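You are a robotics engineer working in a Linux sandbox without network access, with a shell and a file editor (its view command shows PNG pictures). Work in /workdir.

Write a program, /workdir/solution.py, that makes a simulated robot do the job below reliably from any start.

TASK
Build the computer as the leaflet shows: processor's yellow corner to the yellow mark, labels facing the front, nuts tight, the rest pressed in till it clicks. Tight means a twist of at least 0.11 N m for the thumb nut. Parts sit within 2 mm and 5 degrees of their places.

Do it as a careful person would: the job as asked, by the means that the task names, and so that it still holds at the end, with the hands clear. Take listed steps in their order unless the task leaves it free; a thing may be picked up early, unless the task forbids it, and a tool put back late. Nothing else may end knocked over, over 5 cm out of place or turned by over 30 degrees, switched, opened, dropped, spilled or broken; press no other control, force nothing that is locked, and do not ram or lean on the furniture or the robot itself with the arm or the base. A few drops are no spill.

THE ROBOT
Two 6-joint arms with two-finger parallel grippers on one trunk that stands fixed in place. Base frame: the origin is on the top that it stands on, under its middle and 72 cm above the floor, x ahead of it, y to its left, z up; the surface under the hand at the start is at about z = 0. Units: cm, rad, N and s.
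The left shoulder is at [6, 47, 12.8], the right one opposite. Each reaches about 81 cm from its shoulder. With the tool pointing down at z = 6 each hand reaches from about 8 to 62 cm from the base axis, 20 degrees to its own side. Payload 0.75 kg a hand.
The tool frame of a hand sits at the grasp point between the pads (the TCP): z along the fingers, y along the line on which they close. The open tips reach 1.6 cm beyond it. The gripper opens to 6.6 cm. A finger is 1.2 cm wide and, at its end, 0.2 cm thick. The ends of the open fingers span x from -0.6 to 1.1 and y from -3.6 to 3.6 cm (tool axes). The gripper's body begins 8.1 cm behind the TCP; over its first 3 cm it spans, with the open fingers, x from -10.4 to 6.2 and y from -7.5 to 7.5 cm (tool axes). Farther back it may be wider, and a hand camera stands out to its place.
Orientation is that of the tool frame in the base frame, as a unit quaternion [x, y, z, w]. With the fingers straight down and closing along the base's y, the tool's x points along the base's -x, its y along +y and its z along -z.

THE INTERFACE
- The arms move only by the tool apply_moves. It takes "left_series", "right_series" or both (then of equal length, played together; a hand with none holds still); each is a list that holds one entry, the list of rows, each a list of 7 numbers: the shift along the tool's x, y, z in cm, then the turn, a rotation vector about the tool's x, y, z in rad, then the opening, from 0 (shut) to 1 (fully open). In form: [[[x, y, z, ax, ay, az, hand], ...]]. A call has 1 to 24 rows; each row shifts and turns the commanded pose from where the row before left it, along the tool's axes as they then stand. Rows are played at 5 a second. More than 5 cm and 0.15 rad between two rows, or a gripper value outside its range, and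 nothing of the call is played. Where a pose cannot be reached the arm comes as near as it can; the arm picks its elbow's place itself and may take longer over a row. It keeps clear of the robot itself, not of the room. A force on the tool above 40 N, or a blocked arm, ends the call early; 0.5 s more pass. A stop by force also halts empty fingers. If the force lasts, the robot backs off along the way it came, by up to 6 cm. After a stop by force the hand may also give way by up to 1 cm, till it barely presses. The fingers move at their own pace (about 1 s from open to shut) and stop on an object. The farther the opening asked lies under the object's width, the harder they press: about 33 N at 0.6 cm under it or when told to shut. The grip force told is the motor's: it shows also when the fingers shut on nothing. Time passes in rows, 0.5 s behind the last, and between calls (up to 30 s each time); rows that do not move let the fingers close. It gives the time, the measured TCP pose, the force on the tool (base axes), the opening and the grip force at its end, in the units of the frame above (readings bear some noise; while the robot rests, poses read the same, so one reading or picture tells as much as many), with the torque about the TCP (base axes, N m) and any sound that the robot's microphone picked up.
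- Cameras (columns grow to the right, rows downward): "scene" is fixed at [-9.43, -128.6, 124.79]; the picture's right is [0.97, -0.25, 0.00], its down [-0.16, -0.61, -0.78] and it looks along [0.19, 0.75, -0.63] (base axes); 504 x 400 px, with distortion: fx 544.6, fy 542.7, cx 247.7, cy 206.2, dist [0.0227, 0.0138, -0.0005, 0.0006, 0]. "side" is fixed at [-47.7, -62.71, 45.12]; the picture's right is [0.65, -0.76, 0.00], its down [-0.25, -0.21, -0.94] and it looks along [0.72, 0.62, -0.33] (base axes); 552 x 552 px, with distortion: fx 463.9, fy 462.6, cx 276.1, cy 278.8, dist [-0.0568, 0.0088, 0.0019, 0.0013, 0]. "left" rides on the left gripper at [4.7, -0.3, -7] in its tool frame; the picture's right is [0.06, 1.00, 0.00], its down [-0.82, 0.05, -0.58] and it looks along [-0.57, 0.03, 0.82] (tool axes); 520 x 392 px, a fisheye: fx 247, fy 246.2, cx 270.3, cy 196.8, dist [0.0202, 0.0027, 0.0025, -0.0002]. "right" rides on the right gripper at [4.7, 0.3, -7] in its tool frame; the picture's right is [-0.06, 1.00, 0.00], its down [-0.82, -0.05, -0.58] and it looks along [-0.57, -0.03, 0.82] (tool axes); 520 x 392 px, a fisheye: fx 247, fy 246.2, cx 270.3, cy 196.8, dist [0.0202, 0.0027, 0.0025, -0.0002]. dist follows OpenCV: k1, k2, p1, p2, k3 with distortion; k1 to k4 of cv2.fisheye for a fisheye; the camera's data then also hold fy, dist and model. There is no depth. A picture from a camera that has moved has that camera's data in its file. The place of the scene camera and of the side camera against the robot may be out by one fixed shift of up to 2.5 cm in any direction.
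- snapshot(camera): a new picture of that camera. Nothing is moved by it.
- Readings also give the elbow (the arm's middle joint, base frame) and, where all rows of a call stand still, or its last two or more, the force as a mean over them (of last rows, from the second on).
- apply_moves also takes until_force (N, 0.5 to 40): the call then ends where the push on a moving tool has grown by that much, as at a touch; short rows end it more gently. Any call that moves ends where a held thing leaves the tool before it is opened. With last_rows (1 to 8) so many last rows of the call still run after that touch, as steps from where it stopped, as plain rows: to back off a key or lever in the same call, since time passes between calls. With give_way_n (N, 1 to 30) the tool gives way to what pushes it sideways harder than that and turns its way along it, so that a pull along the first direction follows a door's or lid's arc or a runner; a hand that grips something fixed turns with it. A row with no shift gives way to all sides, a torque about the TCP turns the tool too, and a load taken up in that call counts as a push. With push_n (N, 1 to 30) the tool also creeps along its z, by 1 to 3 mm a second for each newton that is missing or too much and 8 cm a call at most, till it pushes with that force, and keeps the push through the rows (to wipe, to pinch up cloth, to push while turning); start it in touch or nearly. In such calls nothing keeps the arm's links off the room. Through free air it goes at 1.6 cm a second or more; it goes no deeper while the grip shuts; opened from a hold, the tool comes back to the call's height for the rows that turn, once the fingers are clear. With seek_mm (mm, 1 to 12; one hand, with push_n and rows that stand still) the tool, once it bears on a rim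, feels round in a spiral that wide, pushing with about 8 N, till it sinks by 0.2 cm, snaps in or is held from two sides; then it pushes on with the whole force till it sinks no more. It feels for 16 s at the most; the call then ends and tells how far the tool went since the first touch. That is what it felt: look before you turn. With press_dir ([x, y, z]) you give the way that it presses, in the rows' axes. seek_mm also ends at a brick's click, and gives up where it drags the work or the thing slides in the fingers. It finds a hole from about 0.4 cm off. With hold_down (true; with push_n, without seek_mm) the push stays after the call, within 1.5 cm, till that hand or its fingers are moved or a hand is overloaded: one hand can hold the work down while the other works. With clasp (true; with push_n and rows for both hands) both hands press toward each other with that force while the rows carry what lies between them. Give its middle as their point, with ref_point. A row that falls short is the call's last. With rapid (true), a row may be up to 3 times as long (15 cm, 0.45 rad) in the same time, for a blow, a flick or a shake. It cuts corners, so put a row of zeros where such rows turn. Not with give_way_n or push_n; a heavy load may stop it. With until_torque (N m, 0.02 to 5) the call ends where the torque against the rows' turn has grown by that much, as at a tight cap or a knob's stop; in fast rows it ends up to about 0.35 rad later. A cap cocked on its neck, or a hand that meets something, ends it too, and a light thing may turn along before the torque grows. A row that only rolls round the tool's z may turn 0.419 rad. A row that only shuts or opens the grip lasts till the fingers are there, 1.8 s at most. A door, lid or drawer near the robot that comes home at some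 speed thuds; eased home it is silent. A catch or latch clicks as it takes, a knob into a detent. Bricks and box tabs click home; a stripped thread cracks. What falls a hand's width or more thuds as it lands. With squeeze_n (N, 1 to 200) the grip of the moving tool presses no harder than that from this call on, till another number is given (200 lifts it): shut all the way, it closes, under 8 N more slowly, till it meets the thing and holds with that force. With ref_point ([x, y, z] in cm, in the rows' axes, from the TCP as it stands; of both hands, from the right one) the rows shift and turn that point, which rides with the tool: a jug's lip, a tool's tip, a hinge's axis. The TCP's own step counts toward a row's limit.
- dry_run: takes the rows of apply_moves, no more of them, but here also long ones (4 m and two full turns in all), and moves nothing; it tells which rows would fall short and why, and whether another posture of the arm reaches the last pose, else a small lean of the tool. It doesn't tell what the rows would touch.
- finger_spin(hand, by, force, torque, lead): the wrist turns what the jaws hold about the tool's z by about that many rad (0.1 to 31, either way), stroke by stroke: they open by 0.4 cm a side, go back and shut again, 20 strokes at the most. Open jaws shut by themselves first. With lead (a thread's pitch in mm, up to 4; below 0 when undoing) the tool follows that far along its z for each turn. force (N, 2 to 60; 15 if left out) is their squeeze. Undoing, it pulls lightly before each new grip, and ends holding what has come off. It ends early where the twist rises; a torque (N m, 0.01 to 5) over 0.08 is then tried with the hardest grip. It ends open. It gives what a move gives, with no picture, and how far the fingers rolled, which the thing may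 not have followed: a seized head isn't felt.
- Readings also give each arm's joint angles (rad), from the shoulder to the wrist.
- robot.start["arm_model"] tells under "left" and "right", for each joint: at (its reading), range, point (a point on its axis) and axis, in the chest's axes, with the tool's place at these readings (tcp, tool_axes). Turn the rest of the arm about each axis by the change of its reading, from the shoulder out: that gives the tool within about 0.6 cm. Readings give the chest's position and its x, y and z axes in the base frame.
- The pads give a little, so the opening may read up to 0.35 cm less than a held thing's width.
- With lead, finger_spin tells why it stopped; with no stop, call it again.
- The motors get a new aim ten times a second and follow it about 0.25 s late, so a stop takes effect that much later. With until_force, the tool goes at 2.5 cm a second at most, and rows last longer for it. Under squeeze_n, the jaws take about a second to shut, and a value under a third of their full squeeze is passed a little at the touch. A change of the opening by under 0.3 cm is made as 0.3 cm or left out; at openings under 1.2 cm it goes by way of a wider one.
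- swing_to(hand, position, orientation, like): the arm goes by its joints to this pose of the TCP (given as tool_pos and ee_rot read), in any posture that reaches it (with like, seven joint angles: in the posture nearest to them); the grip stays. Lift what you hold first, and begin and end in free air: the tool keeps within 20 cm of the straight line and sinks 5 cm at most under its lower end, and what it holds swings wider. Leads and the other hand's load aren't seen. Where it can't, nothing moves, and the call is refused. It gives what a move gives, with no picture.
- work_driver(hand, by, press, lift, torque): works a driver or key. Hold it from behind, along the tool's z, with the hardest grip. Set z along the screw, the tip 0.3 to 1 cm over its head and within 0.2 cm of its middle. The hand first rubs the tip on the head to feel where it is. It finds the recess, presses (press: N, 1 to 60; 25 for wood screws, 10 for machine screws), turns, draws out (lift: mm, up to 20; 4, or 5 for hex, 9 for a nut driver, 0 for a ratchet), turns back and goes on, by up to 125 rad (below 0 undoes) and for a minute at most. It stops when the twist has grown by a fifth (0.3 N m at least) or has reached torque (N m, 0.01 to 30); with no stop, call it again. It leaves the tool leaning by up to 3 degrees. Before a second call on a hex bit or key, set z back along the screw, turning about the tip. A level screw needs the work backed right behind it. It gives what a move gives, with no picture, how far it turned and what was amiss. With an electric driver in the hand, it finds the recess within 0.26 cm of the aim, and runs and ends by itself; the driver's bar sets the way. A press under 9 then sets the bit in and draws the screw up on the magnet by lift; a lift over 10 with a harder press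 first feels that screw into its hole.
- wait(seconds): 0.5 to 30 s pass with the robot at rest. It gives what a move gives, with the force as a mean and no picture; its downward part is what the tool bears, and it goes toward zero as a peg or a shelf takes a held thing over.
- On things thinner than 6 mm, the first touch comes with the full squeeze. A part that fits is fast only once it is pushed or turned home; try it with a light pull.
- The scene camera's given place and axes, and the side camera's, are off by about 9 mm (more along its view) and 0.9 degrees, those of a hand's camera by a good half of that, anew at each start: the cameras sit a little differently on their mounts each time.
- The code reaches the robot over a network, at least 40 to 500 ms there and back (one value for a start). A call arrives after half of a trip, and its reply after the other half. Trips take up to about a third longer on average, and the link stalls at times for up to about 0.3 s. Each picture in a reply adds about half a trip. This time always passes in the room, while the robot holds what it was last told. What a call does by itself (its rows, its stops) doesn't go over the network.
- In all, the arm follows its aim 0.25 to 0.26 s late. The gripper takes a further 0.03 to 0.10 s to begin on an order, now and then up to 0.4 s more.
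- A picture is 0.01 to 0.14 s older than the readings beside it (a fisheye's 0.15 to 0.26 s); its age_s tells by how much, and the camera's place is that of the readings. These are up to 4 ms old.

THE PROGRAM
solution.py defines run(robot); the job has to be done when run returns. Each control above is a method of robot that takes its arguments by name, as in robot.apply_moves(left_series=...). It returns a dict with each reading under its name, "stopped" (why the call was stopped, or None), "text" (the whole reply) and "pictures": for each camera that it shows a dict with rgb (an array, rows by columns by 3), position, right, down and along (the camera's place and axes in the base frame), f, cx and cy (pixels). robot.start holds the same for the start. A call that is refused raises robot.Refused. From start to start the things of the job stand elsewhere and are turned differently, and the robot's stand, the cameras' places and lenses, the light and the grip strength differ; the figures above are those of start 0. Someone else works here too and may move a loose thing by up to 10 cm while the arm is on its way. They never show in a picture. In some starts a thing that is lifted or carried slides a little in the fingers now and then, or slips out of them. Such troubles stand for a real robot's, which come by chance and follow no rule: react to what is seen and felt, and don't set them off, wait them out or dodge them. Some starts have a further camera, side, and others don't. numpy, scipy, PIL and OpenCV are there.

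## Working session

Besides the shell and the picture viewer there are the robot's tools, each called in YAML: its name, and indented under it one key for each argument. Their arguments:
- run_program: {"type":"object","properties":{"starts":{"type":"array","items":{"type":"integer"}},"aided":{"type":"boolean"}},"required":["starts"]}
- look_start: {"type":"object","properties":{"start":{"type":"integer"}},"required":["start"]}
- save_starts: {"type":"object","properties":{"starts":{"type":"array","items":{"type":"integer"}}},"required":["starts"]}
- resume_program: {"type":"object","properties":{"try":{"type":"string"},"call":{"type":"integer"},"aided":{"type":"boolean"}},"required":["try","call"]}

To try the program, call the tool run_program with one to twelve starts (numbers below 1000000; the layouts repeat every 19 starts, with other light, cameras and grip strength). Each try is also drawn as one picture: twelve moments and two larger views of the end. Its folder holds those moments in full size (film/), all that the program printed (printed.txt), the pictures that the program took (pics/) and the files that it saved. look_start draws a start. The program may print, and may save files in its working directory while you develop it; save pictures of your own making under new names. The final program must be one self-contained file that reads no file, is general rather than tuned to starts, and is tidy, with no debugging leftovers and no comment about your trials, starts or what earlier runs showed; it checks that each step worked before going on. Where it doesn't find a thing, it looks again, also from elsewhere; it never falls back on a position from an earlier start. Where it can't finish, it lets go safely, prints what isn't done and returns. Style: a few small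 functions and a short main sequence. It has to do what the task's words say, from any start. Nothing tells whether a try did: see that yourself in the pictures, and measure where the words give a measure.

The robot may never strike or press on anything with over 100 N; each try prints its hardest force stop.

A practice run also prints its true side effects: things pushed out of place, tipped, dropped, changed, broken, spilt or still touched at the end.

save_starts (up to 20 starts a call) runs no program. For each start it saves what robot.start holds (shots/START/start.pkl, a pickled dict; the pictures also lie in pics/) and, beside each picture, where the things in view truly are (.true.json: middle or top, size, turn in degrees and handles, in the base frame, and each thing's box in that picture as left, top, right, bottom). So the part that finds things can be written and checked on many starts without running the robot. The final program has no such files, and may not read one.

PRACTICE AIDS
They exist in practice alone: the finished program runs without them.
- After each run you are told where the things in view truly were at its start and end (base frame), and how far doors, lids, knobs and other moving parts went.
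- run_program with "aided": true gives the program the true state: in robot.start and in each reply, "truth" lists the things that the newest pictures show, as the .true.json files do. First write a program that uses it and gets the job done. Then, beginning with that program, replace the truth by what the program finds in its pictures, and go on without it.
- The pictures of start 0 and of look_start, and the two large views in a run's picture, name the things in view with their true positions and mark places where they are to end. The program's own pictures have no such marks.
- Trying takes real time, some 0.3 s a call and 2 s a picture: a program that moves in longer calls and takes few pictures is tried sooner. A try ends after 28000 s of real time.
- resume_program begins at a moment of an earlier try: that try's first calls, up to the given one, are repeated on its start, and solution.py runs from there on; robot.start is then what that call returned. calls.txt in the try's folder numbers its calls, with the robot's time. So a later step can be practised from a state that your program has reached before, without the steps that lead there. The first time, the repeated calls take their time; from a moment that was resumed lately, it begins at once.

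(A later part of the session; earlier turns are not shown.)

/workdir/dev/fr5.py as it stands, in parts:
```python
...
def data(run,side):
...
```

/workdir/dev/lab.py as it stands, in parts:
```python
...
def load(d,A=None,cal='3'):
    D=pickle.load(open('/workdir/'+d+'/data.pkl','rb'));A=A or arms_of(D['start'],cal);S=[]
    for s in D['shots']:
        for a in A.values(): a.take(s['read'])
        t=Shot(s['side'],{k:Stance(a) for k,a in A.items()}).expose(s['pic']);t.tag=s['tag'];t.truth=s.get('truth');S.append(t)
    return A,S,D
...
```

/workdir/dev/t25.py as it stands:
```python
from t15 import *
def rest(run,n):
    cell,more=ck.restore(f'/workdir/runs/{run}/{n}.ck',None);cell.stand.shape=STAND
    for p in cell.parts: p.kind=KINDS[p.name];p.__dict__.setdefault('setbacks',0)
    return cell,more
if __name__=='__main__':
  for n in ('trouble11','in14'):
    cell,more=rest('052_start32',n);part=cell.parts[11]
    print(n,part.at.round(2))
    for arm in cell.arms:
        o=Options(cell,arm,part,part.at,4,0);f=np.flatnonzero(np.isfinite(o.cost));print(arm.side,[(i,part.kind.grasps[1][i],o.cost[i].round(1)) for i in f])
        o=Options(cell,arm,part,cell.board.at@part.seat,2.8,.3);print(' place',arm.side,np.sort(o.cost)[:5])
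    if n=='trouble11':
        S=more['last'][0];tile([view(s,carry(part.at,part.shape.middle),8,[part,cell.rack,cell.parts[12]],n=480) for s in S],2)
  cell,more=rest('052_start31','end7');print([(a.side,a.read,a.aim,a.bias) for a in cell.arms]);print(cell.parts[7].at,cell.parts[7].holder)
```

```bash
cd /workdir; cat src/finder.py; cat dev/t14.py dev/lg.sh dev/ex.py dev/whole.py
```

```text
from survey import *


# ---------------------------------------------------------------- finding the leaflet, the holders and the parts

SHEET = Shape(LEAFLET.solids[0])


def adopt(evidence, body):
    for view in evidence:
        view.add([(body.shape, body.at)])


def find_leaflet(cell, evidence):
    x, y, yaw = np.mgrid[15:27:1.5, -20:21:1.5, -0.2:0.21:0.1].reshape(3, -1)
    views = [(view, 40) for view in evidence]
    at = climb(views, SHEET, cell.board.at @ pose(rot(2, yaw), np.c_[x, y, 0 * x]), 0.7, (0.005, 0.005, 0.03))
    cell.leaflet.put(level(at), 2, 2, 0.05, 0.002, 0.002, 0.05)
    fit([view.shot for view in evidence], known(cell), [cell.leaflet], [cell.leaflet.error], (12, 8, 4), lambda body: 10)
    adopt(evidence, cell.leaflet)


def guess_holder(cell, evidence, holder, point):
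    """How well a holder, with the parts that it should offer, fits about a point, and its pose there."""
    full = Shape(*holder.shape.solids, *[s.moved(part.home) for part in cell.parts if part.mat is holder for s in part.shape.solids])
    views = seeing(evidence, point, 5)
    x, y, yaw = np.mgrid[-6:6.1:1.5, -6:6.1:1.5, 0:6.28:0.17].reshape(3, -1)
    at = climb(views, full, pose(rot(2, yaw), np.c_[x, y, 0 * x] + point * (1, 1, 0)), 0.7, (0.005, 0.005, 0.06))
    total, area = support(views, full, at[None])
    return total[0] / (area[0] + 50), level(at)


def find_holders(cell, evidence):
    """Finds the two holders by their mats, and which is which by what stands on them; tells whether both are there."""
    holders, points = (cell.tray, cell.rack), seeds(evidence, TRAY, cell.ground([cell.haze]), 3)
    pairs = itertools.product(*[[guess_holder(cell, evidence, holder, point) for point in points] for holder in holders])
    pairs = [(a, b) for a, b in pairs if min(a[0], b[0]) > 1 and apart(a[1], b[1])[0] > 20]
    for holder, (_, at) in zip(holders, max(pairs, key=lambda pair: pair[0][0] + pair[1][0], default=())):
        holder.put(at, 1, 1, 0.02, 0.001, 0.001, 0.1)
        fit([view.shot for view in evidence], known(cell), [holder], [holder.error], (10, 6, 4), lambda body: 8)
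    return bool(pairs)


def judge(cell, evidence, part, at, score):
    """Fits a part's edges from a guessed pose; gives how convincing that is (above 0 if at all), and the pose."""
    middle = carry(at, part.shape.middle)
    part.put(at, 0.5, 0.1, pivot=middle)
    views = seeing(evidence, middle, 5)
    found = hits(fit([view.shot for view, _ in views], known(cell), [part], [part.error], (7, 4, 3)))
    at, part.base = part.at, None
    return (found.sum() - 0.55 * len(found) - 4) * np.sqrt(score) if score > 0 else -1, at


def find_near(cell, evidence, part, at):
    poses = jiggled(part.shape, np.tile(at, (30, 1, 1)), 0.3, 0.05)
    return judge(cell, evidence, part, *match(evidence, part.shape, poses, 0.25, 0.05))


def find_anywhere(cell, evidence, part, points=None):
    """Tries the likeliest places, with the part flat on one of its sides and also leaning."""
    ground, size = cell.ground([cell.haze, part]), np.linalg.norm(part.shape.high - part.shape.low)
    lies = np.concatenate([CUBE, KEYED.repeat(12, 0)])
    found = [match(evidence, part.shape, scattered(part.shape, point, ground, lies), size / 10, (tilt, tilt, 0.3), ground)
             for point in points or seeds(evidence, part.shape, ground, 4 if size > 4 else 9) for tilt in (0, 0.2)]
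    return max((judge(cell, evidence, part, *f) for f in found if f[1] > 0), key=lambda f: f[0], default=(-1, None))


def find_parts(cell, evidence, parts):
    """Looks for the parts on their holders and then anywhere, large ones first; gives those not found."""
    parts = sorted(parts, key=lambda part: -np.prod(part.shape.high - part.shape.low))
    for at_home in (True, False):
        for part in parts:
            if part.base is None and (part.mat or not at_home):
                merit, at = find_near(cell, evidence, part, part.mat.at @ part.home) if at_home else find_anywhere(cell, evidence, part)
                if merit > 0:
                    part.put(at, 0.3, 0.05)
                    adopt(evidence, part)
    return [part for part in parts if part.base is None]


def survey(cell):
    """Calibrates both arms and finds everything on the table."""
    cell.haze.put(np.eye(4), 1)
    furnish(cell, shift(29, 1))
    near, wide = [], []
    for attempt in range(3):
        for arm in cell.arms[::-1]:
            cell.clear_away(cell.other(arm))
            near += [] if attempt else board_shots(cell, arm, near)
            wide += table_shots(cell, arm, half_table(arm), 7)
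        cell.leaflet.base = None
        evidence = [Evidence(shot, staged(shot, known(cell))) for shot in wide]
        find_leaflet(cell, evidence)
        if find_holders(cell, evidence):
            calibrate(cell, near + wide, [cell.board, cell.tray, cell.rack])
            cell.haze.base = None
            return find_parts(cell, [Evidence(shot, staged(shot, known(cell))) for shot in wide], cell.parts)
    raise Trouble("the parts holders were not found")


# ---------------------------------------------------------------- measuring a part from close by

def insight(cell, arm, q, part):
    """What a picture from q (None: from here) would tell of a part's pose, as an information matrix."""
    shot = Shot(arm.side, {one.side: Stance(one, q if one is arm else None) for one in cell.arms})
    slopes = Outline(shot, part, staged(shot, known(cell)), 3).slopes(carry(part.place(shot)[0], part.shape.middle))
    slopes[:, 3:] /= np.linalg.norm(part.shape.high - part.shape.low) / 2
    return slopes.T @ slopes / 400


def telling(cell, arm, part, choices, have):
    """That one of the poses from which a picture adds most to what is known of a part's pose."""
    gains = np.array([insight(cell, arm, q, part) for q in choices]).reshape(-1, 6, 6)
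    merits = np.linalg.slogdet(np.eye(6) + have + gains)[1] + RANDOM.normal(size=len(gains)) * 0.15
    return cell.reachable(arm, choices, merits - 0.25 * np.abs(choices - arm.joints).max(1))


def close_shots(cell, part):
    """Two pictures of a lying part from different sides, taken by the nearer arm."""
    middle, near = carry(part.at, part.shape.middle), 12 + 0.5 * (part.shape.high - part.shape.low).max()
    arm = min(cell.arms, key=lambda arm: np.linalg.norm(arm.root - middle))
    cell.free_hand(arm)
    choices = cell.viewpoints(arm, middle[None], near, near + 8, [], 50, 35)
    first = cell.look_from(arm, telling(cell, arm, part, choices, 0))
    return [first, cell.look_from(arm, telling(cell, arm, part, choices, 3 * insight(cell, arm, None, part)))]


def settle(cell, part):
    """Readies a lying part for measuring; a round one that nearly stands is taken to stand, on the table or mat if it nearly does."""
    at, middle, height, lean = part.at, carry(part.at, part.shape.middle), 0.2, 0.08
    if part.kind.alike is ROUND and (abs(at[2, 2]) if part.shape is COIN else at[2, 2]) > 0.96:
        at, lean, floor = shift(*middle - part.shape.middle), 0.015, cell.ground([part]).height(middle)
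        if floor < 0.7 and abs(at[2, 3] - floor) < 0.45:
            at, height = shift(*at[:2, 3], floor), 0.03
    part.put(at, 0.3, 0.3, height, lean, lean, 0.08, pivot=middle)


def riders(cell, carrier, at):
    """The loose parts that lie on the board or a holder, when that is at a pose."""
    return [part for part in cell.parts if part.base is not None and not part.holder
            and np.all(np.abs(carry(inv(at) @ part.at, part.shape.middle)[:2]) < carrier.shape.high[:2])]


def take_along(cell, carrier, before, but=None):
    for part in riders(cell, carrier, before):
        if part is not but:
            part.put(carrier.at @ inv(before) @ part.at, 0.3, 0.05)


def measure(cell, shots, part, reaches):
    """Fits a part (if any) to close shots, and the board or holder next to it, which may have slid; gives the outlines."""
    spot = part.place(shots[-1])[0] if part else cell.board.at
    near = {body: body.at for body in (cell.board, cell.tray, cell.rack) if np.linalg.norm((spot - body.at)[:2, 3]) < 19}
    for body, at in near.items():
        body.put(at, 0.2, 0.2, 1e-3, 1e-4, 1e-4, 0.01)
    marks, fingers = [body for body in (part, *near) if body], cell.fingers.get(part and part.holder, [])
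    outlines = fit(shots, known(cell), marks + fingers, [body.error for body in marks] + stance_errors(shots),
                   reaches, lambda body: 2.5 if body is part else 5)
    for body, at in near.items():
        take_along(cell, body, at, part)
    for arm in cell.arms:
        arm.trim = from_twist(shots[-1].stances[arm.side].error.value)
    cell.last = shots, outlines  # dbg
    return outlines


def refine(cell, shots, part):
    """Fits a lying part to close shots; gives the share of its edges that they show there, all of them and the last."""
    settle(cell, part)
    outlines = measure(cell, shots, part, (8, 5, 3, 2))
    found = hits([outline for outline in outlines if outline.shot is shots[-1]], part)
    note('    refined', [f"{hits([o], part).sum()}/{len(hits([o], part))}" for o in outlines if o.body is part])  # dbg
    return hits(outlines, part).mean(), found.mean() if len(found) > 12 else hits(outlines, part).mean() - 0.1


def in_place(cell, shots, carrier):
    """The share and the number of the edge points of the board or a holder that the shots show where they were."""
    found = hits(fit(shots, known(cell), [carrier], stance_errors(shots), (6, 3), lambda body: 6))
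    note('    carrier', carrier.name, len(found), found.mean().round(2))  # dbg
    return 1 if len(found) < 80 else found.mean(), found.sum()


def find_again(cell, shots, carrier):
    """Finds the board or a holder anew if the shots show that it has left its place; tells whether it has."""
    share, count = in_place(cell, shots, carrier)
    if share > 0.4:
        return False
    before, load = carrier.at, riders(cell, carrier, carrier.at)
    full = Shape(*carrier.shape.solids, *[solid.moved(inv(before) @ part.at) for part in load for solid in part.shape.solids])
    views = seeing([Evidence(shot, staged(shot, known(cell, load + [carrier]))) for shot in shots], before[:3, 3] + 3 * Z, 5)
    x, y, yaw = np.mgrid[-10.5:11:1.5, -10.5:11:1.5, -0.45:0.5:0.15].reshape(3, -1)
    carrier.put(level(climb(views, full, before @ pose(rot(2, yaw), np.c_[x, y, 0 * x]), 0.7, (0.005, 0.005, 0.06))), 1, 1, 1e-3, 1e-4, 1e-4, 0.1)
    again = hits(fit(shots, known(cell, load), [carrier], [carrier.error], (10, 6, 4, 3), lambda body: 8))
    note('    moved', to_twist(inv(before) @ carrier.at), again.mean().round(2))  # dbg
    if again.sum() < max(count, 0.5 * len(again), 60):
        carrier.put(before, 1)
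    take_along(cell, carrier, before)
    return share < 0.3 or apart(before, carrier.at)[0] > 0.5


def search_again(cell, part):
    """Looks for a part around its last place, and then all over the table."""
    last, part.base = None if part.base is None else part.at[:3, 3], None
    for attempt in range(3):
        shots = []
        for arm in cell.arms:
            region = half_table(arm)
            if last is not None and attempt == 0:
                region = region[np.linalg.norm((region - last)[:, :2], axis=1) < 14]
            if len(region) > 6:
                cell.free_hand(arm)
                shots += table_shots(cell, arm, region, 3 + len(region) // 50, 21, 29)
        for carrier in (cell.board, cell.tray, cell.rack) if shots else ():
            find_again(cell, shots, carrier)
        if shots and not find_parts(cell, [Evidence(shot, staged(shot, known(cell))) for shot in shots], [part]):
            return
    raise Trouble(f"the {part.name} was not found")


def dot_contrast(shot, at):
    """How much lighter than its rim the middle of the beeper's top is in a shot, if the beeper is at this pose."""
    points = np.r_[ROUND[::3, :3, 0] * 0.08, ROUND[::2, :3, 0] * 0.36] + BEEPER.high * Z
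    tones = tone(cv2.remap(shot.rgb, shot.lens.project(carry(inv(shot.camera()[0]) @ at, points[None])), None, cv2.INTER_LINEAR))[0, :, 0]
    return tones[:8].max() - np.median(tones[8:])


def tell_ends(cell, part, shots):
    """Tells the beeper's top from its foot by the light dot on it, looking at each end that can be seen."""
    flips, arm = (np.eye(4), shift(z=BEEPER.high[2]) @ DOWN), shots[0].stances[shots[0].side].arm
    contrasts = []
    for flip in flips:
        facing = lambda cameras: unit(carry(inv(part.at @ flip), cameras[..., :3, 3]))[..., 2]
        if (part.at @ flip)[2, 2] > -0.5 and all(facing(shot.camera()[0]) < 0.6 for shot in shots):
            choices = cell.viewpoints(arm, part.at[None, :3, 3], 12, 17, None, 400)
            shots = shots + [cell.look_from(arm, cell.reachable(arm, choices, facing(arm.fk(choices) @ arm.mount)))]
            refine(cell, shots, part)
        contrasts.append(max([dot_contrast(shot, part.at @ flip) for shot in shots if facing(shot.camera()[0]) > 0.45], default=0.3))
    note('    dot', np.array(contrasts), part.at[:3, 2])  # dbg
    part.put(part.at @ flips[np.argmax(contrasts)], 0.3, 0.05)


def pinpoint(cell, part):
    """Measures where a part lies, searching for it if it is not where it was; gives the shots."""
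    for _ in range(3):
        if part.base is not None:
            shots, at = close_shots(cell, part), part.at
            if part.grasp is not None and refine(cell, shots, part)[0] > 0.55:
                return shots
            evidence = [Evidence(shot, staged(shot, known(cell, [part]))) for shot in shots]
            middle = carry(at, part.shape.middle)
            tries = [find_near(cell, evidence, part, at), find_anywhere(cell, evidence, part, [middle])]
            if part.kind.alike is ROUND:
                merit, standing = find_near(cell, evidence, part, shift(*middle - part.shape.middle))
                tries.append((1.25 * merit, standing))
            merit, best = max(tries, key=lambda found: found[0])
            part.put(best if merit > 0 else at, 0.3, 0.05)
            note('    merits', [round(t[0]) for t in tries])  # dbg
            if merit > 0 and refine(cell, shots, part)[1] > 0.45:
                return shots
        search_again(cell, part)
    raise Trouble(f"the {part.name} could not be made out")
from lab import *
np.set_printoptions(linewidth=250,suppress=True,precision=2)
D=pickle.load(open('/workdir/runs/'+sys.argv[1]+'/data.pkl','rb'));a,b=map(int,sys.argv[2:4]);s=sys.argv[4]
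for i in range(a,b):
    n,k,r=D['log'][i-1]
    if 't' not in r: continue
    rows=np.array(k.get(s+'_series',[[[0]*7]])[0]);J=np.array(r[s+'_joint angles'])
    print(i,len(rows),rows.sum(0)[[0,1,2,5]],''.join(a[0] for a in k if 'series' not in a),np.array(r[s+'_tool_pos']),(J[[1,3,5]]*1e3).round().astype(int),np.array(r[s+'_contact_force']).round().astype(int),r[s+'_wrist_torque'][2],r[s+'_grip_width'],(r['stopped'] or '')[14:60])
#!/bin/bash
# usage: lg.sh run [from-pattern]
grep -v "carrier\|refined\|merits\|^@\|    held" /workdir/runs/$1/log.txt | sed -n "/${2:-.}/,\$p" | sed 's/  */ /g' | cut -c1-${3:-200}
from hook import *
from work import *
import ck,traceback,re,builtins
np.set_printoptions(linewidth=250,suppress=True,precision=2)
PLAIN=re.compile(r'^(t:|left|right|chest|stops so)')
def extra(text): return ' '.join(l[:400] for l in text.split('\n') if l and not PLAIN.match(l))
CUR=[0];COUNT={}
class Cap(Exception): pass
LIMIT=dict(troubles=5,minutes=70);T0=time.time()
def MARK(cell,tag):
    name=f'{tag}{CUR[0]}';COUNT[name]=COUNT.get(name,0)+1;name+='abcdefghijklmnopqrstuvwxyz'[COUNT[name]-1].replace('a','')
    note(f'@{name} {len(cell.robot.log)+cell.robot.base}');ck.save(cell,name,last=getattr(cell,'last',None),part=cell.parts[CUR[0]])
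    if tag=='trouble' and (COUNT[f'{tag}{CUR[0]}']>=LIMIT['troubles'] or time.time()-T0>60*LIMIT['minutes']): raise Cap(name)
builtins.MARK=MARK;builtins.CUR=CUR
def begin(robot,path=None,base=0):
    r=Spy(robot);r.base=base
    if path: 
        cell,more=ck.restore('/workdir/runs/'+path+'.ck',r)
        was=[a.read for a in cell.arms]
        for a in cell.arms: a.take(robot.start);a.clicked=a.lost=False
        for p in cell.parts: p.__dict__={**dict(proofs=[],tried=[],presses=0,attempts=0,turned=0),**p.__dict__}
        print('replay off',[np.abs(a.read-q).max().round(3) for a,q in zip(cell.arms,was)])
    else: cell=Cell(r);more={}
    return r,cell,more
def go(robot,path=None,base=0,ks=range(15),first=None):
    r,cell,more=begin(robot,path,base);t=time.time()
    try:
        if not path: print('unseen',[p.name for p in survey(cell)]);ck.save(cell,'survey')
        if first: first(r,cell,more)
        for g in ((0,1),(2,),(3,),(4,5,6,7),(8,),(9,10),(11,12),(13,14)):
            step=[cell.parts[k] for k in g if k in ks]
            while step:
                try: build(cell,step)
                except (Trouble,Cap) as e:
                    k=CUR[0];print('FAILED',k,e);MARK(cell,'end');recover(cell);retire(cell);step.remove(cell.parts[k])
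                    if k in(2,3) or time.time()-T0>60*LIMIT['minutes'] or any(a.load for a in cell.arms): raise Cap('end')
        retire(cell)
    except Cap as e: print('CAPPED at',e)
    except Exception: traceback.print_exc(limit=-3,file=sys.stdout);MARK(cell,'end')
    finally: r.save();print('real',round(time.time()-t))
import sys; sys.path.insert(0,'/workdir/dev')
from ex import *
def run(robot): go(robot)
```

```bash
cd /workdir; grep -n "@" runs/055_start65/log.txt | tr '\n' ' '; echo; dev/lg.sh 055_start65 "network card" 260 | head -30; echo; grep -n "@" runs/055_start70/log.txt | tr '\n' ' '; dev/lg.sh 055_start70 "graphics card" 260 | head -30
```

```text
16:@over0 151 18:@let0 159 21:@in0 174 34:@over1 248 36:@let1 265 39:@in1 279 47:@over2 312 49:@let2 318 52:@in2 327 62:@over3 373 64:@let3 381 67:@in3 388 83:@over4 465 85:@let4 472 90:@in4 558 99:@over5 610 101:@let5 618 106:@in5 701 115:@over6 745 117:@let6 752 122:@in6 833 135:@over7 929 137:@let7 936 142:@in7 1019 150:@over8 1055 152:@let8 1068 170:@over8b 1173 172:@let8b 1186 179:@in8 1229 188:@over9 1273 190:@let9 1288 191:@in9 1288 200:@over10 1334 202:@let10 1351 203:@in10 1351 214:@over11 1427 216:@let11 1436 217:@in11 1436 226:@over12 1502 228:@let12 1511 229:@in12 1511 238:@over13 1551 240:@let13 1566 241:@in13 1566 250:@over14 1611 252:@let14 1627 253:@in14 1627 
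network card lrl 16.3 tilt 0 
 lined 1 [-0.01 0.04 -0.05] [0. 0.2 0.1]
 entered [-0.03 -0.1 0.64] 0N [-0.05 -0.08 0.64] 4N [-0.07 -0.06 0.62] 8N [-0.07 -0.07 0.61] 12N [-0.05 -0.09 0.61] 16N [-0.15 -0.01 0.04] CLICK 
graphics card l 0.0 tilt 0 
 lined 5 [-0.01 0.01 -0.08] [ 0.1 -0.2 0.4]
 entered [-0.02 0.02 0.41] 0N [-0.04 0.07 0.27] 0N [-0.02 0.04 0.19] 4N [-0.05 0.01 0.14] 8N [-0.01 0.04 0.11] 12N [-0.04 0.03 -0.02] CLICK 
drive r 0.1 tilt 0 
 lined 1 [ 0.02 -0.02 -0.19] [-0. 0.1 0.2]
 entered [-0.03 -0.07 1.75] 0N [ 0.04 -0.03 1.68] 4N [-0.02 -0.06 1.44] 4N [ 0.05 -0.05 0.91] 4N [-0. -0.06 0.77] 4N [-0. -0.05 0.6 ] 4N [-0. -0.05 0.6 ] 8N [-0.02 -0.09 0.18] 8N [ 0.06 -0.02 0.19] 12N [ 0.06 -0.03 0.18] 16N [ 0.06 -0.04 0.17] 20N [ 0.05 -0.05
drive r 0.0 tilt 0 
 lined 2 [ 0.01 -0.02 0.12] [ 0. -0. -0.2]
 entered [ 0.06 -0.01 1.72] 0N [-0.02 0.06 1.43] 0N [-0.01 0.04 1.33] 0N [-0.05 -0.02 0.98] 0N [0.02 0.11 0.61] 0N [0.04 0.07 0.21] 0N [-0.01 0.08 0.18] 4N [-0.01 0.04 0.18] 8N [0.05 0.12 0.18] 12N [0.01 0.07 0.17] 16N [0.04 0.12 0.16] 20N [0.01 0.08 0.16] 24N

17:@over0 155 19:@let0 164 20:@in0 164 33:@over1 235 35:@let1 242 38:@in1 255 46:@over2 291 48:@let2 297 51:@in2 306 59:@over3 351 61:@let3 359 64:@in3 368 73:@over4 405 75:@let4 412 80:@in4 510 89:@over5 550 91:@let5 557 96:@in5 641 106:@over6 691 108:@let6 698 113:@in6 788 127:@over7 858 129:@let7 865 134:@in7 953 142:@over8 1010 144:@let8 1023 147:@in8 1040 156:@over9 1081 158:@let9 1092 159:@in9 1092 168:@over10 1146 170:@let10 1164 171:@in10 1164 175:@trouble11 1173 184:@over12 1230 186:@let12 1239 187:@in12 1239 197:@over11 1324 199:@let11 1333 200:@in11 1333 209:@over13 1373 211:@let13 1390 212:@in13 1390 221:@over14 1444 223:@let14 1460 224:@in14 1460 graphics card l 0.1 tilt 0 
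 lined 3 [ 0.01 -0.06 0.12] [-0.3 0. -0. ]
 entered [-0.07 -0.07 0.65] 0N [-0.02 0.01 0.55] 0N [ 0.03 -0.03 0.5 ] 4N [-0.06 -0. 0.2 ] 4N [-0.04 -0.03 0.16] 8N [-0. -0.04 0.04] CLICK 
network card lrl 15.9 tilt 10 
 lined 2 [ 0.02 0.01 -0. ] [ 0. 0. -0.]
 entered [ 0.02 -0.02 0.44] 0N [-0.02 -0. 0.23] 0N [ 0. -0.04 0.13] 0N [ 0.03 -0.07 0.12] 4N [ 0.05 -0.07 0.1 ] 8N [ 0. -0.07 0.02] CLICK 
drive r 0.0 tilt 0 
 lined 1 [ 0. 0.01 -0.11] [0.1 0.1 0.2]
 entered [-0.02 -0.03 2.04] 0N [-0.02 -0.03 2. ] 4N [-0.03 -0.09 1.58] 4N [-0.01 -0.1 1.3 ] 4N [-0.06 -0.08 1.2 ] 4N [-0.06 -0.06 0.96] 4N [-0.06 -0.07 0.4 ] 4N [-0.04 -0.07 0.21] 4N [ 0. -0.06 0.17] 8N [ 0. -0.06 0.16] 12N [-0.02 -0.06 0.15] 16N [ 0. -0.03 0.
drive r 0.0 tilt 0 
 lined 3 [-0.02 0.03 -0.06] [0.2 0.2 0.1]
 entered [-0.01 0.09 2.07] 0N [-0.01 0.09 2. ] 4N [-0.02 0.02 1.71] 4N [-0.08 0.02 1.49] 4N [-0.04 0.05 1.15] 4N [-0.04 0.02 0.85] 4N [ 0.01 -0. 0.81] 8N [-0.08 -0.02 0.5 ] 8N [-0.01 0.02 0.18] 8N [-0.01 0.02 0.16] 12N [-0.01 0.03 0.16] 16N [-0. 0.02 0.14] 20N
```

```bash
cd /workdir; cat src/model.py; cat dev/t38.py dev/v8.py
```

```text
from vision import *

# The board's frame lies on the table under its middle, x away from the robot. A part's frame lies
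# under its foot and is turned as the board's when the part is built in.
PCB = 2.06
STUDS = [(x, y) for y in (-4.0, 5.4) for x in (4.8, -1.2)]
BOARD = Shape(box("black", -10, 10, -15.5, 15.5, 0.4, PCB - 1.2), *[solid.moved(shift(z=PCB)) for solid in (
    box("board", -9.5, 9.5, -6.0, 15.0, -0.16, 0),
    block("black", 1.8, 0.7, 4.48, 4.52, 0, 0.35), block("gold", 1.8, 0.7, 3.35, 3.35, 0.3, 0.36),
    *[block("black", 1.8, y, 4.48, 0.35, 0.3, 0.5) for y in (-1.385, 2.785)],
    prism("yellow", [(-0.05, 4.04), (-1.52, 4.04), (-1.52, 2.56)], 0, 0.02),
    block("black", -2.88, 7.13, 1.4, 2.0, 0, 0.19), block("white", -2.2, -5.39, 3.6, 1.04, 0, 1.2),
    disc("black", -6.59, 12.74, 2.45, 0, 0.38), disc("white", -8.0, 9.73, 1.72, 0, 0.45), disc("unknown", -8.0, 9.73, 1.25, 0, 0.46),
    block("black", 3.22, 9.84, 9.16, 0.8, 0, 1.06), block("black", 6.42, 13.74, 4.05, 0.8, 0, 1.06),
    *[block("black", x, 1.11, 0.7, 14.0, 0, 0.55) for x in (-5.6, -7.8)],
    *[block("white", x, y, 0.57, 0.33, 0.6, 1.43) for x in (-5.6, -7.8) for y in (-5.82, 8.04)],
    *[block("black", x, -11.0, 1.66, 8.0, -1.2, 1.78) for x in (-4, 4)],
    *[block("black", 5.72, 4.5 - 1.25 * i, 0.6, 0.8, 0, 0.32) for i in range(7)],
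    *[disc("metal", 6.62, 4.5 - 1.25 * i, 0.66, 0, 0.8) for i in range(7)],
    *[block("metal", 8.62, y, 2.0, wide, 0, top) for y, wide, top in
      ((6.11, 1.8, 2.82), (3.8, 1.6, 1.62), (1.4, 1.6, 2.62), (-1.8, 3.2, 1.4), (-4.6, 1.6, 3.01))],
    *[disc("metal", x, y, wide, 0, top) for x, y in STUDS for wide, top in ((0.88, 1.13), (0.5, 2.2))])])

PROCESSOR = Shape(block("green", 0, 0, 3.75, 3.75, 0, 0.11), block("grey", 0, 0, 2.92, 2.92, 0.11, 0.41),
                  prism("yellow", [(-1.44, 1.44), (-0.35, 1.44), (-1.44, 0.35)], 0.4, 0.42))
COIN = Shape(disc("metal", 0, 0, 2.0, 0, 0.3), disc("grey", 0, 0, 2.0, 0.2, 0.31))
BEEPER = Shape(disc("black", 0, 0, 1.2, 0, 1.19), disc("grey", 0, 0, 0.26, 1.1, 1.21))
NUT = Shape(disc("chrome", 0, 0, 0.9, 0, 2.6), disc("black", 0, 0, 1.77, 2.61, 3.99))
SINK = Shape(block("metal", 0, 0, 3.0, 3.0, 0, 0.4), block("metal", 0, 0, 5.62, 7.55, 0.4, 3.02),
             *[block("black", 0, y, 7.65, 1.38, 0.44, 0.64) for y in (-4.74, 4.74)],
             *[block("black", x, 0, 0.24, 5.64, 3.02, 3.42) for x in (-2.7, 2.7)],
             *[block("black", 0, y, 5.64, 0.24, 3.02, 3.42) for y in (-2.7, 2.7)])
FAN = Shape(prism("black", [(a * x, b * y) for a, b in ((2.48, 2.25), (2.25, 2.48)) for x in (1, -1) for y in (1, -1)], 0, 1.5),
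            disc("blades", 0, 0, 4.6, 1.4, 1.51), disc("orange", 0, 0, 1.7, 1.4, 1.52))
MEMORY = Shape(block("board", 0, 0, 0.13, 13.36, 0.52, 3.13), block("gold", 0, 0, 0.14, 13.36, 0, 0.52),
               block("red", 0, 0, 0.57, 12.64, 0.55, 3.42), box("white", -0.3, 0, 1.42, 5.32, 1.27, 2.92))
GRAPHICS = Shape(box("black", -7.3, 7.21, -0.08, 0.08, 0.78, 6.42), box("gold", -3.08, 5.43, -0.08, 0.08, 0.02, 0.78),
                 box("blue", -5.87, 5.04, 0.08, 1.5, 1.35, 6.17), box("metal", 7.21, 7.3, -0.15, 1.53, 0.92, 7.03),
                 disc("black", -0.8, -3.75, 4.2, 1.4, 1.53).moved(turn(0, -90)), box("metal", 5.9, 7.21, 0.08, 0.7, 1.8, 5.0))
NETWORK = Shape(box("green", -3.55, 3.45, -0.08, 0.08, 0.76, 5.58), box("gold", -1.07, 2.33, -0.08, 0.08, 0.03, 0.76),
                box("metal", 3.45, 3.54, -0.15, 1.53, 0.93, 6.22), box("metal", 1.35, 3.45, 0.08, 1.43, 2.8, 4.4),
                box("black", -1.5, 0.25, 0.08, 0.25, 1.45, 3.2))
DRIVE = Shape(block("black", 0, 0, 0.7, 7, 0, 10), box("white", -0.37, 0, -2.82, 2.82, 3.39, 7.6), box("blue", -0.37, 0, -2.82, 2.82, 7.6, 9.46))
TRAY = Shape(block("pink", 0, 0, 21.5, 21, 0, 0.6), *[block("pink", x, -6, 1.6, 7.9, 0.6, 2.6) for x in (2.5, 7.1)],
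             *[disc("metal", -1.5, y, 0.4, 0.6, 1.2) for y in (8.5, 5, 1.5, -2)],
             block("pink", -7.5, 6.5, 2.1, 2.1, 0.6, 1.3), block("pink", -7.6, 1.7, 2.1, 1.05, 0.6, 1.3))
RACK = Shape(block("pink", 0, 0, 21.5, 21, 0, 0.6), *[block("pink", 0, y, 2.8, 1.65, 0.6, 2.5) for y in (-7.25, -2.75)],
             *[block("pink", 0, y, 2.8, 1.2, 0.6, 2.5) for y in (1.75, 6.75)])
DESK = Shape(box("table", -38.8, 41.2, -60, 60, -3, 0), box("backdrop", -60, 44, 60.5, 75, -3, 90), box("backdrop", 42, 55, -90, 75, -3, 90))
LEAFLET = Shape(*[solid.moved(turn(1, 30)) for solid in (box("white", 0, 0.2, -21.1, 21.1, 0, 30), box("backdrop", -0.02, 0.1, -20, 20, 1.2, 28.5))],
                prism("unknown", [(1.5, -22), (1.5, 22), (20, -22), (20, 22)], 0, 2))
STAND = Shape(*[prism("black", [(6 + 11.2 * np.cos(a), y + 11.2 * np.sin(a)) for a in np.radians(np.arange(22.5, 360, 45))], 0, 0.6) for y in (47, -47)],
              *[disc("unknown", 6, y, wide, 0, top) for y in (47, -47) for wide, top in ((17.5, 17), (22, 8))],
              *[box("unknown", -15, 0, y - 6, y + 6, 0, 9) for y in (47, -47)],
              disc("unknown", 0, 0, 12, 0, 14), box("unknown", -15, 3, -3.5, 3.5, 0, 90))
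from t25 import *
ims=[]
for run,k,since in (('055_start65',11,'let11'),('055_start70',12,'let12')):
    cell,_=rest(run,'in13');D=pickle.load(open(f'/workdir/runs/{run}/data.pkl','rb'));C=calls(run);print(run,{n:c for n,c in C.items() if c>=C[since]-30})
    S=[];part=cell.parts[k];part.put(cell.board.at@part.seat,.3,.05);cell.board.shape=BOARD;t=carry(part.at,part.shape.middle)
    for s in D['shots']:
        if s['call']>C[since]:
            x=shots_of(cell,dict(shots=[s]),0,9999)[0];cam=x.camera()[0];d=t-cam[:3,3]
            if np.linalg.norm(d)<36 and x.lens.inside(x.lens.project(carry(inv(cam),t)),30) and abs(unit(d)[1])<.6: S.append((s['call'],x))
    print([c for c,_ in S])
    for c,x in [S[i] for i in np.linspace(0,len(S)-1,4).astype(int)]:
        fit([x],[cell.board],[cell.board],stance_errors([x]),(8,5,3));im=view(x,t,6,[part],n=390);cv2.putText(im,str(c),(2,30),0,.5,(255,255,0),1);ims.append(im)
tile(ims,4)
from lab import *
D=pickle.load(open('/workdir/runs/'+sys.argv[1]+'/data.pkl','rb'));B=int(os.environ.get('B',0));a,b=map(int,sys.argv[2:4]);ims=[]
for s in D['shots']:
    if a<=s['call']+B<=b and (len(sys.argv)<5 or s['side']==sys.argv[4]):
        im=np.ascontiguousarray((255*(s['pic']['rgb']/255.)**.7).astype(np.uint8)[::-1,::-1]);cv2.putText(im,f"{s['call']+B} {s['side']}",(2,14),0,.5,(255,255,0),1);ims.append(im)
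print(len(ims));tile(ims[:6],3)
```

```bash
cd /workdir/dev; python t14.py 055_start65 1428 1470 left; python t14.py 055_start70 1231 1262 left
```

```text
1428 3 [-0.02  0.02  0.73  0.  ]  [39.74 17.58  8.4 ] [ 361 1564 1194] [1 0 8] 0.04 0.04 
1429 2 [ 0.24 -0.17 -0.69 -0.01]  [39.72 17.6   8.4 ] [ 358 1569 1187] [ 7 -7  6] -0.03 0.04 
1430 2 [-0.15 -0.21  0.98 -0.  ]  [39.71 17.62  8.38] [ 356 1573 1185] [ 3 -4 12] -0.05 0.04 
1431 2 [0.18 0.17 0.   0.  ]  [39.71 17.61  8.37] [ 356 1573 1185] [-7  5  9] -0.06 0.04 
1432 2 [-0.1  -0.1   0.37 -0.  ]  [39.72 17.59  8.37] [ 360 1567 1190] [-9  5 12] -0.04 0.04 
1433 2 [-0.42 -0.4   0.85 -0.  ]  [39.63 17.67  7.79] [ 367 1578 1180] [ 2 -3 19] -0.03 0.04 
1434 2 [ 0.32  0.76 -1.92  0.  ]  [39.63 17.69  7.82] [ 365 1578 1180] [-7  6 -5] 0.01 0.04 
1435 3 [ 0.   -0.02 -0.02 -0.  ]  [39.66 17.57  7.84] [ 365 1576 1176] [ 2 -1  0] 0.03 1.73 
1436 4 [ 0.14  0.45 -4.27 -0.  ]  [39.77 17.51 11.47] [ 326 1510 1276] [ 1 -2 -6] 0.0 1.73 
1437 1 [0 0 0 0]  [39.79 17.49 11.69] [ 325 1506 1276] [ 2 -2 -5] -0.01 1.73 
1438 1 [0 0 0 0]  [39.79 17.48 11.71] [ 323 1506 1278] [ 2 -2 -6] 0.0 1.73 
1439 3 [ 0.01 -0.1   0.49 -0.01]  [39.79 17.48 11.73] [ 323 1506 1278] [ 1  1 -2] -0.02 6.59 
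1440 18 [  2.37 -13.64   3.07  -1.37]  [35.65 32.42 12.36] [ 244 1772 1630] [ 1 -1  5] 0.11 6.59 
1441 1 [0 0 0 0] s [35.64 32.43 12.34] [ 244 1773 1630] [0 0 5] 0.09 6.59 
1443 14 [15.67 -0.41  4.78 -0.51]  [32.56 48.94 14.31] [ -21 1936 1593] [9 2 0] -0.05 6.59 
1444 1 [0 0 0 0] s [32.55 48.94 14.31] [ -21 1937 1593] [10  2  1] -0.05 6.59 
1446 3 [-0.01 -0.13 -0.05  0.  ]  [32.47 48.91 14.35] [ -26 1941 1592] [11  3  0] -0.06 3.17 
1447 13 [-5.43 -4.5   5.39 -0.99]  [34.2  41.34  9.48] [-134 2189 1075] [10 -1 -1] 0.0 3.17 
1448 3 [ 0.    0.03 -0.1  -0.  ]  [34.2  41.32  9.56] [-140 2189 1073] [ 9 -1 -1] -0.06 6.59 
1449 1 [0 0 0 0] s [34.19 41.32  9.56] [-140 2190 1073] [ 8 -2 -2] -0.06 6.59 
1451 3 [ 0.    0.01 -0.02 -0.  ]  [34.19 41.32  9.58] [-143 2192 1070] [ 6 -1 -2] -0.03 3.17 
1452 3 [0.02 0.12 2.39 0.  ]  [34.37 41.36  7.68] [-101 2220 1004] [0 0 3] -0.02 3.17 
1453 2 [-0.37 -0.18 -0.11 -0.  ]  [34.41 41.24  7.53] [ -94 2218 1004] [-8  2 -1] -0.08 3.17 
1454 2 [0.42 0.23 1.64 0.01]  [34.4  41.25  6.28] [ -65 2234  967] [0 0 5] -0.02 3.17 
1455 2 [-0.18 -0.02 -0.16 -0.01]  [34.47 41.26  6.22] [ -65 2236  958] [0 0 3] 0.06 3.17 
1456 3 [-0.13  0.01 -0.19  0.  ]  [34.46 41.26  6.22] [ -65 2236  958] [1 0 2] 0.07 1.51 
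1457 24 [ 0.22 -0.08 -1.83  0.  ]  [34.35 41.21  7.84] [ -98 2211 1019] [10 -2 -4] -0.02 1.51 
1458 5 [-0.49 -0.31 -0.7   0.  ]  [34.49 41.12  8.28] [-105 2199 1031] [ 1  1 -9] 0.04 1.51 
1459 3 [-0.    0.07 -1.98  0.  ]  [34.34 41.16 10.1 ] [-136 2166 1101] [  3  -1 -10] 0.05 1.51 
1460 1 [0 0 0 0] s [34.36 41.16 10.13] [-138 2166 1101] [ 2 -1 -9] 0.07 1.51 
1462 1 [0 0 0 0] s [34.38 41.17 10.16] [-138 2166 1101] [ 2 -1 -8] 0.04 1.51 
1464 14 [ -1.01 -27.17   2.14  -0.01]  [36.31 14.26 10.01] [ 342 1536 1246] [ 0 -1  3] 0.05 1.51 
1465 1 [0 0 0 0]  [36.29 14.32  9.89] [ 344 1539 1246] [-1  0  1] 0.02 1.51 
1466 1 [0 0 0 0] s [36.29 14.33  9.87] [ 344 1539 1246] [-1  1  1] 0.01 1.51 
1469 2 [-0.2   0.35  0.29  0.  ]  [36.58 14.7   9.1 ] [ 344 1566 1210] [ 6 -7  1] 0.0 1.51 
1231 3 [ 0.25  0.3   1.27 -0.  ]  [36.54 14.36  8.72] [ 367 1545 1227] [0 0 3] 0.04 1.52 
1232 2 [-0.27  0.21 -0.11  0.  ]  [36.59 14.43  8.62] [ 368 1545 1227] [ 1 -1  3] 0.03 1.52 
1233 2 [ 0.1  -0.16  0.06  0.  ]  [36.64 14.4   8.57] [ 368 1546 1222] [0 0 3] 0.05 1.52 
1234 2 [ 0.15  0.15  0.42 -0.  ]  [36.55 14.42  8.27] [ 374 1548 1220] [ 0 -1  2] -0.01 1.52 
1235 2 [-0.08  0.13  0.36 -0.  ]  [36.57 14.4   8.23] [ 375 1548 1218] [ 2 -3  9] 0.0 1.52 
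1236 2 [ 0.12  0.13  0.51 -0.01]  [36.61 14.39  8.1 ] [ 374 1553 1210] [ 2 -2 12] -0.08 1.52 
1237 2 [-0.25 -0.54 -1.62  0.01]  [36.59 14.41  8.13] [ 374 1553 1211] [-4  4 -5] 0.02 1.52 
1238 3 [ 0.02  0.01 -0.02 -0.  ]  [36.66 14.36  8.25] [ 374 1550 1213] [-3  2 -2] 0.01 3.32 
1239 4 [-0.12 -0.24 -4.39  0.  ]  [36.72 14.37 11.91] [ 335 1482 1314] [ 1 -1 -7] 0.04 3.32 
1240 1 [0 0 0 0]  [36.77 14.32 12.14] [ 332 1478 1316] [ 2 -3 -4] 0.02 3.32 
1241 1 [0 0 0 0]  [36.78 14.31 12.23] [ 332 1477 1316] [ 3 -3 -4] 0.02 3.32 
1242 3 [-0.    0.09  0.47 -0.  ]  [36.81 14.27 12.25] [ 330 1477 1312] [ 3 -3  0] 0.02 6.6 
1243 18 [ 0.02 25.22  9.52 -1.36]  [27.9  40.91  8.11] [ -17 2313 1368] [ 0 -2  5] 0.16 6.6 
1244 1 [0 0 0 0] s [27.89 40.92  8.1 ] [ -17 2314 1368] [ 1 -1  4] 0.19 6.6 
1246 18 [-3.88 -4.33 -1.03 -1.22]  [30.6  48.07 10.48] [  66 2011 1573] [-9 -2 -2] -0.06 6.6 
1247 1 [0 0 0 0] s [30.62 48.07 10.49] [  66 2011 1573] [-9 -2 -1] -0.04 6.6 
1249 3 [-0.2  -0.03 -0.    0.  ]  [30.7  48.23 10.47] [  66 2009 1571] [6 1 1] -0.03 6.6 
1250 24 [1.95 0.01 0.81 2.97]  [29.89 45.18 10.19] [ -84 2140 1393] [11  1  0] 0.03 6.6 
1251 7 [-1.41  0.28  5.32  0.25]  [29.86 44.91  5.26] [  -2 2232 1199] [0 1 5] 0.05 6.6 
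1252 1 [0 0 0 0] s [29.85 44.91  5.25] [  -2 2232 1199] [2 0 4] 0.0 6.6 
1254 3 [-0.01  0.06 -0.26 -0.01]  [29.82 44.91  5.23] [   0 2232 1201] [-5  0  0] 0.03 6.6 
1255 3 [-0.05 -0.02  2.17 -0.01]  [29.39 44.96  3.36] [  35 2271 1131] [1 0 5] -0.11 6.6 
1256 2 [-0.52  0.09 -0.87  0.  ]  [29.6  44.91  3.43] [  35 2265 1131] [-3  1 -4] -0.03 6.6 
1257 2 [ 0.53 -0.13  2.09  0.  ]  [29.08 44.95  2.13] [  56 2299 1079] [ 2 -1  5] 0.07 6.6 
1258 2 [-0.4   0.1  -0.59 -0.  ]  [29.29 44.9   2.22] [  58 2290 1082] [-8  0 -1] -0.08 6.6 
1259 3 [ 0.12  0.02  0.15 -0.  ]  [29.32 44.89  2.23] [  58 2290 1082] [3 0 2] -0.05 5.49 
1260 6 [ 0.9  -0.38 -4.35  0.  ]  [29.29 44.87  6.03] [ -33 2239 1225] [ 1  0 -8] 0.02 5.49 
1261 1 [0 0 0 0] s [29.32 44.87  6.06] [ -33 2239 1225] [ 0  1 -8] -0.01 5.49 
```

```bash
cd /workdir; ls runs/055_start65 | grep -v "\.ck" ; ls runs/055_start65/film; cat runs/055_start65/printed.txt | head -30; cat dev/hook.py; ls runs | wc -l
```

```text
calls.txt
ck.txt
data.pkl
film
film.png
log.txt
pics
printed.txt
solution.py
00_0s.png
01_51s.png
02_138s.png
03_239s.png
04_456s.png
05_692s.png
06_951s.png
07_1187s.png
08_1620s.png
09_1992s.png
10_2585s.png
11_2780s.png
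unseen []
real 1416
import pickle, sys, time, os
sys.path.insert(0,'/workdir/src'); sys.path.insert(0,'/workdir/dev')
class Spy:
    """robot wrapper that logs all calls (development only)"""
    def __init__(s,robot): s._r=robot; s.start=robot.start; s.Refused=robot.Refused; s.log=[]; s.last=robot.start; s.shots=[]; s.tag=''; s.base=0
    def __getattr__(s,name):
        def f(**k):
            if len(s.log)>2600: raise RuntimeError('too many calls')
            r=getattr(s._r,name)(**k)
            lean={a:b for a,b in r.items() if a!='pictures'}
            if 't' in r: s.last=lean
            s.log.append((name,k,lean))
            for c,p in r.get('pictures',{}).items(): s.shots.append(dict(pic=p,side=c,tag=s.tag,read=s.last,truth=r.get('truth'),call=len(s.log)))
            return r
        return f
    def save(s): pickle.dump(dict(log=s.log,shots=s.shots,start=s.start),open('data.pkl','wb'))
79
```

```bash
cd /workdir; sed -n '1434p;1436p;1440p;1467p' runs/055_start65/calls.txt | cut -c1-100; ls runs/055_start70/film; sed -n '1237p;1239p;1243p;1293p' runs/055_start70/calls.txt | cut -c1-100; cd dev; python - <<'E'
import pickle
for run,a,b in (('055_start65',1427,1468),('055_start70',1230,1295)):
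    D=pickle.load(open(f'/workdir/runs/{run}/data.pkl','rb'))
    for i in range(a,b):
        n,k,r=D['log'][i-1]
        ls=[l for l in r['text'].splitlines() if l.startswith('heard') or 'stopped' in l]
        if ls: print(run,i,ls)
E
python t14.py 055_start70 1262 1295 left | cut -c1-150;  python t14.py 055_start70 1238 1295 right | awk '$2>1' | cut -c1-150; python t14.py 055_start65 1434 1468 right | awk '$2>1' | cut -c1-150
```

```text
1434 2500.4 s apply_moves
1436 2503.1 s apply_moves
1440 2515.3 s apply_moves
1467 2559.8 s snapshot
00_0s.png
01_49s.png
02_116s.png
03_216s.png
04_352s.png
05_545s.png
06_838s.png
07_1036s.png
08_1278s.png
09_1575s.png
10_2049s.png
11_2489s.png
1237 2142.7 s apply_moves
1239 2145.7 s apply_moves
1243 2159.9 s apply_moves
1293 2245.8 s snapshot
055_start65 1433 ['heard: snap']
055_start65 1435 ['heard: pop']
055_start70 1236 ['heard: snap']
055_start70 1237 ['heard: pop']
1263 24 [-32.25 -21.59 -19.83  -0.07]  [39.66  9.78 19.84] [ 110 1918  724] [-6  8  0] 0.27 5.49 
1264 7 [ -7.05 -14.91  -4.62  -0.01]  [28.56 -2.92 22.21] [ 168 1852  553] [-3 10  1] 0.35 5.49 
1265 1 [0 0 0 0]  [28.57 -2.94 22.23] [ 168 1852  553] [-3  8  0] 0.31 5.49 
1266 1 [0 0 0 0]  [28.57 -2.98 22.3 ] [ 168 1848  553] [-2  6  1] 0.26 5.49 
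1267 1 [0 0 0 0]  [28.57 -3.01 22.31] [ 169 1848  552] [-2  5  0] 0.19 5.49 
1268 1 [0 0 0 0] s [28.57 -3.02 22.31] [ 169 1847  552] [-2  4  0] 0.19 5.49 
1271 1 [0 0 0 0]  [28.57 -3.03 22.31] [ 169 1847  552] [-2  4  1] 0.16 5.49 
1272 1 [0 0 0 0]  [28.58 -3.07 22.31] [ 169 1847  552] [-2  4  1] 0.17 5.49 
1273 1 [0 0 0 0]  [28.58 -3.07 22.31] [ 169 1847  552] [-2  3  1] 0.16 5.49 
1274 1 [0 0 0 0] s [28.58 -3.08 22.31] [ 169 1847  552] [0 2 2] 0.15 5.49 
1277 1 [0 0 0 0]  [28.58 -3.09 22.3 ] [ 171 1847  552] [-1  2  1] 0.12 5.49 
1278 1 [0 0 0 0]  [28.58 -3.09 22.3 ] [ 171 1847  552] [-2  3  2] 0.12 5.49 
1279 1 [0 0 0 0]  [28.58 -3.1  22.3 ] [ 171 1847  552] [-1  3  1] 0.1 5.49 
1280 1 [0 0 0 0]  [28.64 -3.08 22.29] [ 171 1845  552] [0 3 1] 0.05 5.49 
1281 3 [ 0.1  -0.11  0.24  0.  ]  [28.63 -3.15 22.21] [ 173 1845  546] [-1  7  3] -0.21 6.57 
1282 4 [-0.16 -0.06 -3.49  0.01]  [26.45 -1.28 22.68] [  94 1929  576] [  3 -12  -4] -0.31 6.57 
1283 1 [0 0 0 0] s [26.45 -1.26 22.68] [  94 1929  576] [  3 -12  -3] -0.28 6.57 
1286 24 [32.27 30.26  1.53  0.47]  [26.29 40.14 23.91] [-483 1997 1621] [ 8 -3  2] 0.04 6.57 
1287 1 [0. 0. 0. 0.]  [26.28 40.14 23.9 ] [-485 1997 1623] [ 6 -2  4] 0.02 6.57 
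1288 1 [0 0 0 0]  [26.22 40.19 23.89] [-485 1998 1623] [ 5 -3  3] 0.03 6.57 
1289 3 [ 0.11 -0.12  0.07 -0.  ]  [26.08 40.23 23.78] [-490 2004 1623] [ 7 -3  5] -0.04 2.57 
1290 24 [ -5.15 -19.06  13.11  -2.38]  [31.55 14.11 19.78] [  45 1890 1194] [-6  5  0] -0.25 2.57 
1291 11 [ 2.61 -2.16  4.21 -0.69]  [33.48  9.2  18.53] [ 178 1861 1091] [-6  4  1] -0.35 2.57 
1292 1 [0 0 0 0] s [33.49  9.19 18.53] [ 178 1861 1091] [-5  6  1] -0.29 2.57 
1240 24 [18.75 26.9  -5.61  1.49]  [ 37.24 -21.37  21.91] [  44 1592 1375] [ 9 11  2] 0.09 6.57 
1241 12 [18.86  9.55 -1.17  1.29]  [ 27.59 -39.49  23.9 ] [-442 1965 1600] [8 3 4] -0.03 6.57 
1265 3 [-0.25 -0.08 -0.06 -0.01]  [ 27.38 -39.63  23.81] [-447 1972 1604] [-5 -2 -6] -0.01 6.57 
1266 24 [-25.77   1.99   5.76  -1.34]  [ 29.84 -11.85  30.25] [ 288 1503 1806] [-11  -6  -2] -0.32 6.57 
1267 16 [12.98 -1.9  -4.48 -0.4 ]  [33.57 -7.16 16.64] [ 798 1457 1932] [1 2 3] -0.29 6.57 
1271 3 [-0.56 -0.12  0.22 -0.01]  [33.48 -7.24 16.65] [ 798 1457 1937] [-4 -3  1] -0.33 6.57 
1272 4 [-0.3  -0.01  2.82 -0.01]  [31.64 -5.4  16.88] [ 771 1499 1888] [12  9 -8] 0.31 6.57 
1273 2 [-0.31 -0.3  -0.21 -0.01]  [31.89 -5.39 17.28] [ 759 1508 1874] [13  9 -8] 0.34 6.57 
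1277 3 [0.31 0.02 0.06 0.01]  [31.89 -5.38 17.31] [ 757 1510 1873] [-1  0 -3] 0.09 6.29 
1278 3 [-0.24  0.2   2.36 -0.01]  [30.22 -3.88 17.84] [ 738 1527 1843] [11  7 -8] 0.34 6.29 
1279 2 [ 0.42 -0.05 -0.53  0.01]  [30.41 -4.   17.89] [ 738 1527 1843] [ 2  2 -1] 0.1 6.29 
1280 3 [-0.12 -0.02  0.21 -0.  ]  [30.42 -4.01 17.89] [ 738 1527 1843] [ 0 -1  0] -0.08 4.74 
1288 22 [ 9.06 -5.91  4.39 -0.18]  [32.26  1.28 16.49] [ 290 1520  716] [ 8 13  0] 0.03 4.74 
1437 24 [  8.91 -24.9  -31.57  -2.54]  [ 26.79 -40.42  23.71] [-443 1974 1648] [8 3 3] -0.02 6.59 
1465 24 [-48.32 -17.72  14.8   -2.02]  [30.69  7.15  9.46] [ 553 1337  757] [ -4 -13   0] -0.14 6.59 
```

```bash
cd /workdir/dev; cat > t39.py <<'E'
import pickle,glob,sys,os,collections,numpy as np
cnt=collections.Counter()
for f in sorted(glob.glob('/workdir/runs/0*/data.pkl')):
    run=f.split('/')[-2]
    if int(run[:3])<int(sys.argv[1]): continue
    try: D=pickle.load(open(f,'rb'))
    except Exception as e: continue
    marks=[]
    lp=f.replace('data.pkl','log.txt')
    if os.path.exists(lp): marks=[(int(l.split()[1]),l.split()[0]) for l in open(lp) if l.startswith('@') and len(l.split())==2]
    ev=[]
    for i,(n,k,r) in enumerate(D['log'],1):
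        for l in r['text'].splitlines():
            if l.startswith('heard'):
                cnt[l]+=1
                if 'pop' in l:
                    prev=[m for m in marks if m[0]<i][-1:]
                    s='left' if 'left_series' in k else 'right'
                    ev.append((i,l,prev,[np.round(D['log'][j][2].get(s+'_contact_force',0)).tolist() for j in (i-2,i-1)],r.get(s+'_grip_width')))
    for e in ev: print(run,*e)
print(cnt)
E
time python t39.py 30
```

```text
038_start5 3911 heard: pop [(3888, '@trouble10b')] [[4.0, -7.0, 3.0], [0.0, -2.0, -6.0]] 0.48
038_start5 4407 heard: pop [(4372, '@trouble12')] [[1.0, -1.0, 4.0], [9.0, -10.0, -2.0]] 2.44
053_start37 1254 heard: pop [(1242, '@over8')] [[2.0, 4.0, 27.0], [-1.0, -1.0, -2.0]] 4.88
055_start65 1435 heard: pop [(1427, '@over11')] [[-7.0, 6.0, -5.0], [2.0, -1.0, -0.0]] 1.73
055_start70 1237 heard: pop [(1230, '@over12')] [[2.0, -2.0, 12.0], [-4.0, 4.0, -5.0]] 1.52
Counter({'heard: snap': 161, 'heard: pop': 5})
real	0m3.960s
user	0m1.119s
sys	0m2.622s
```

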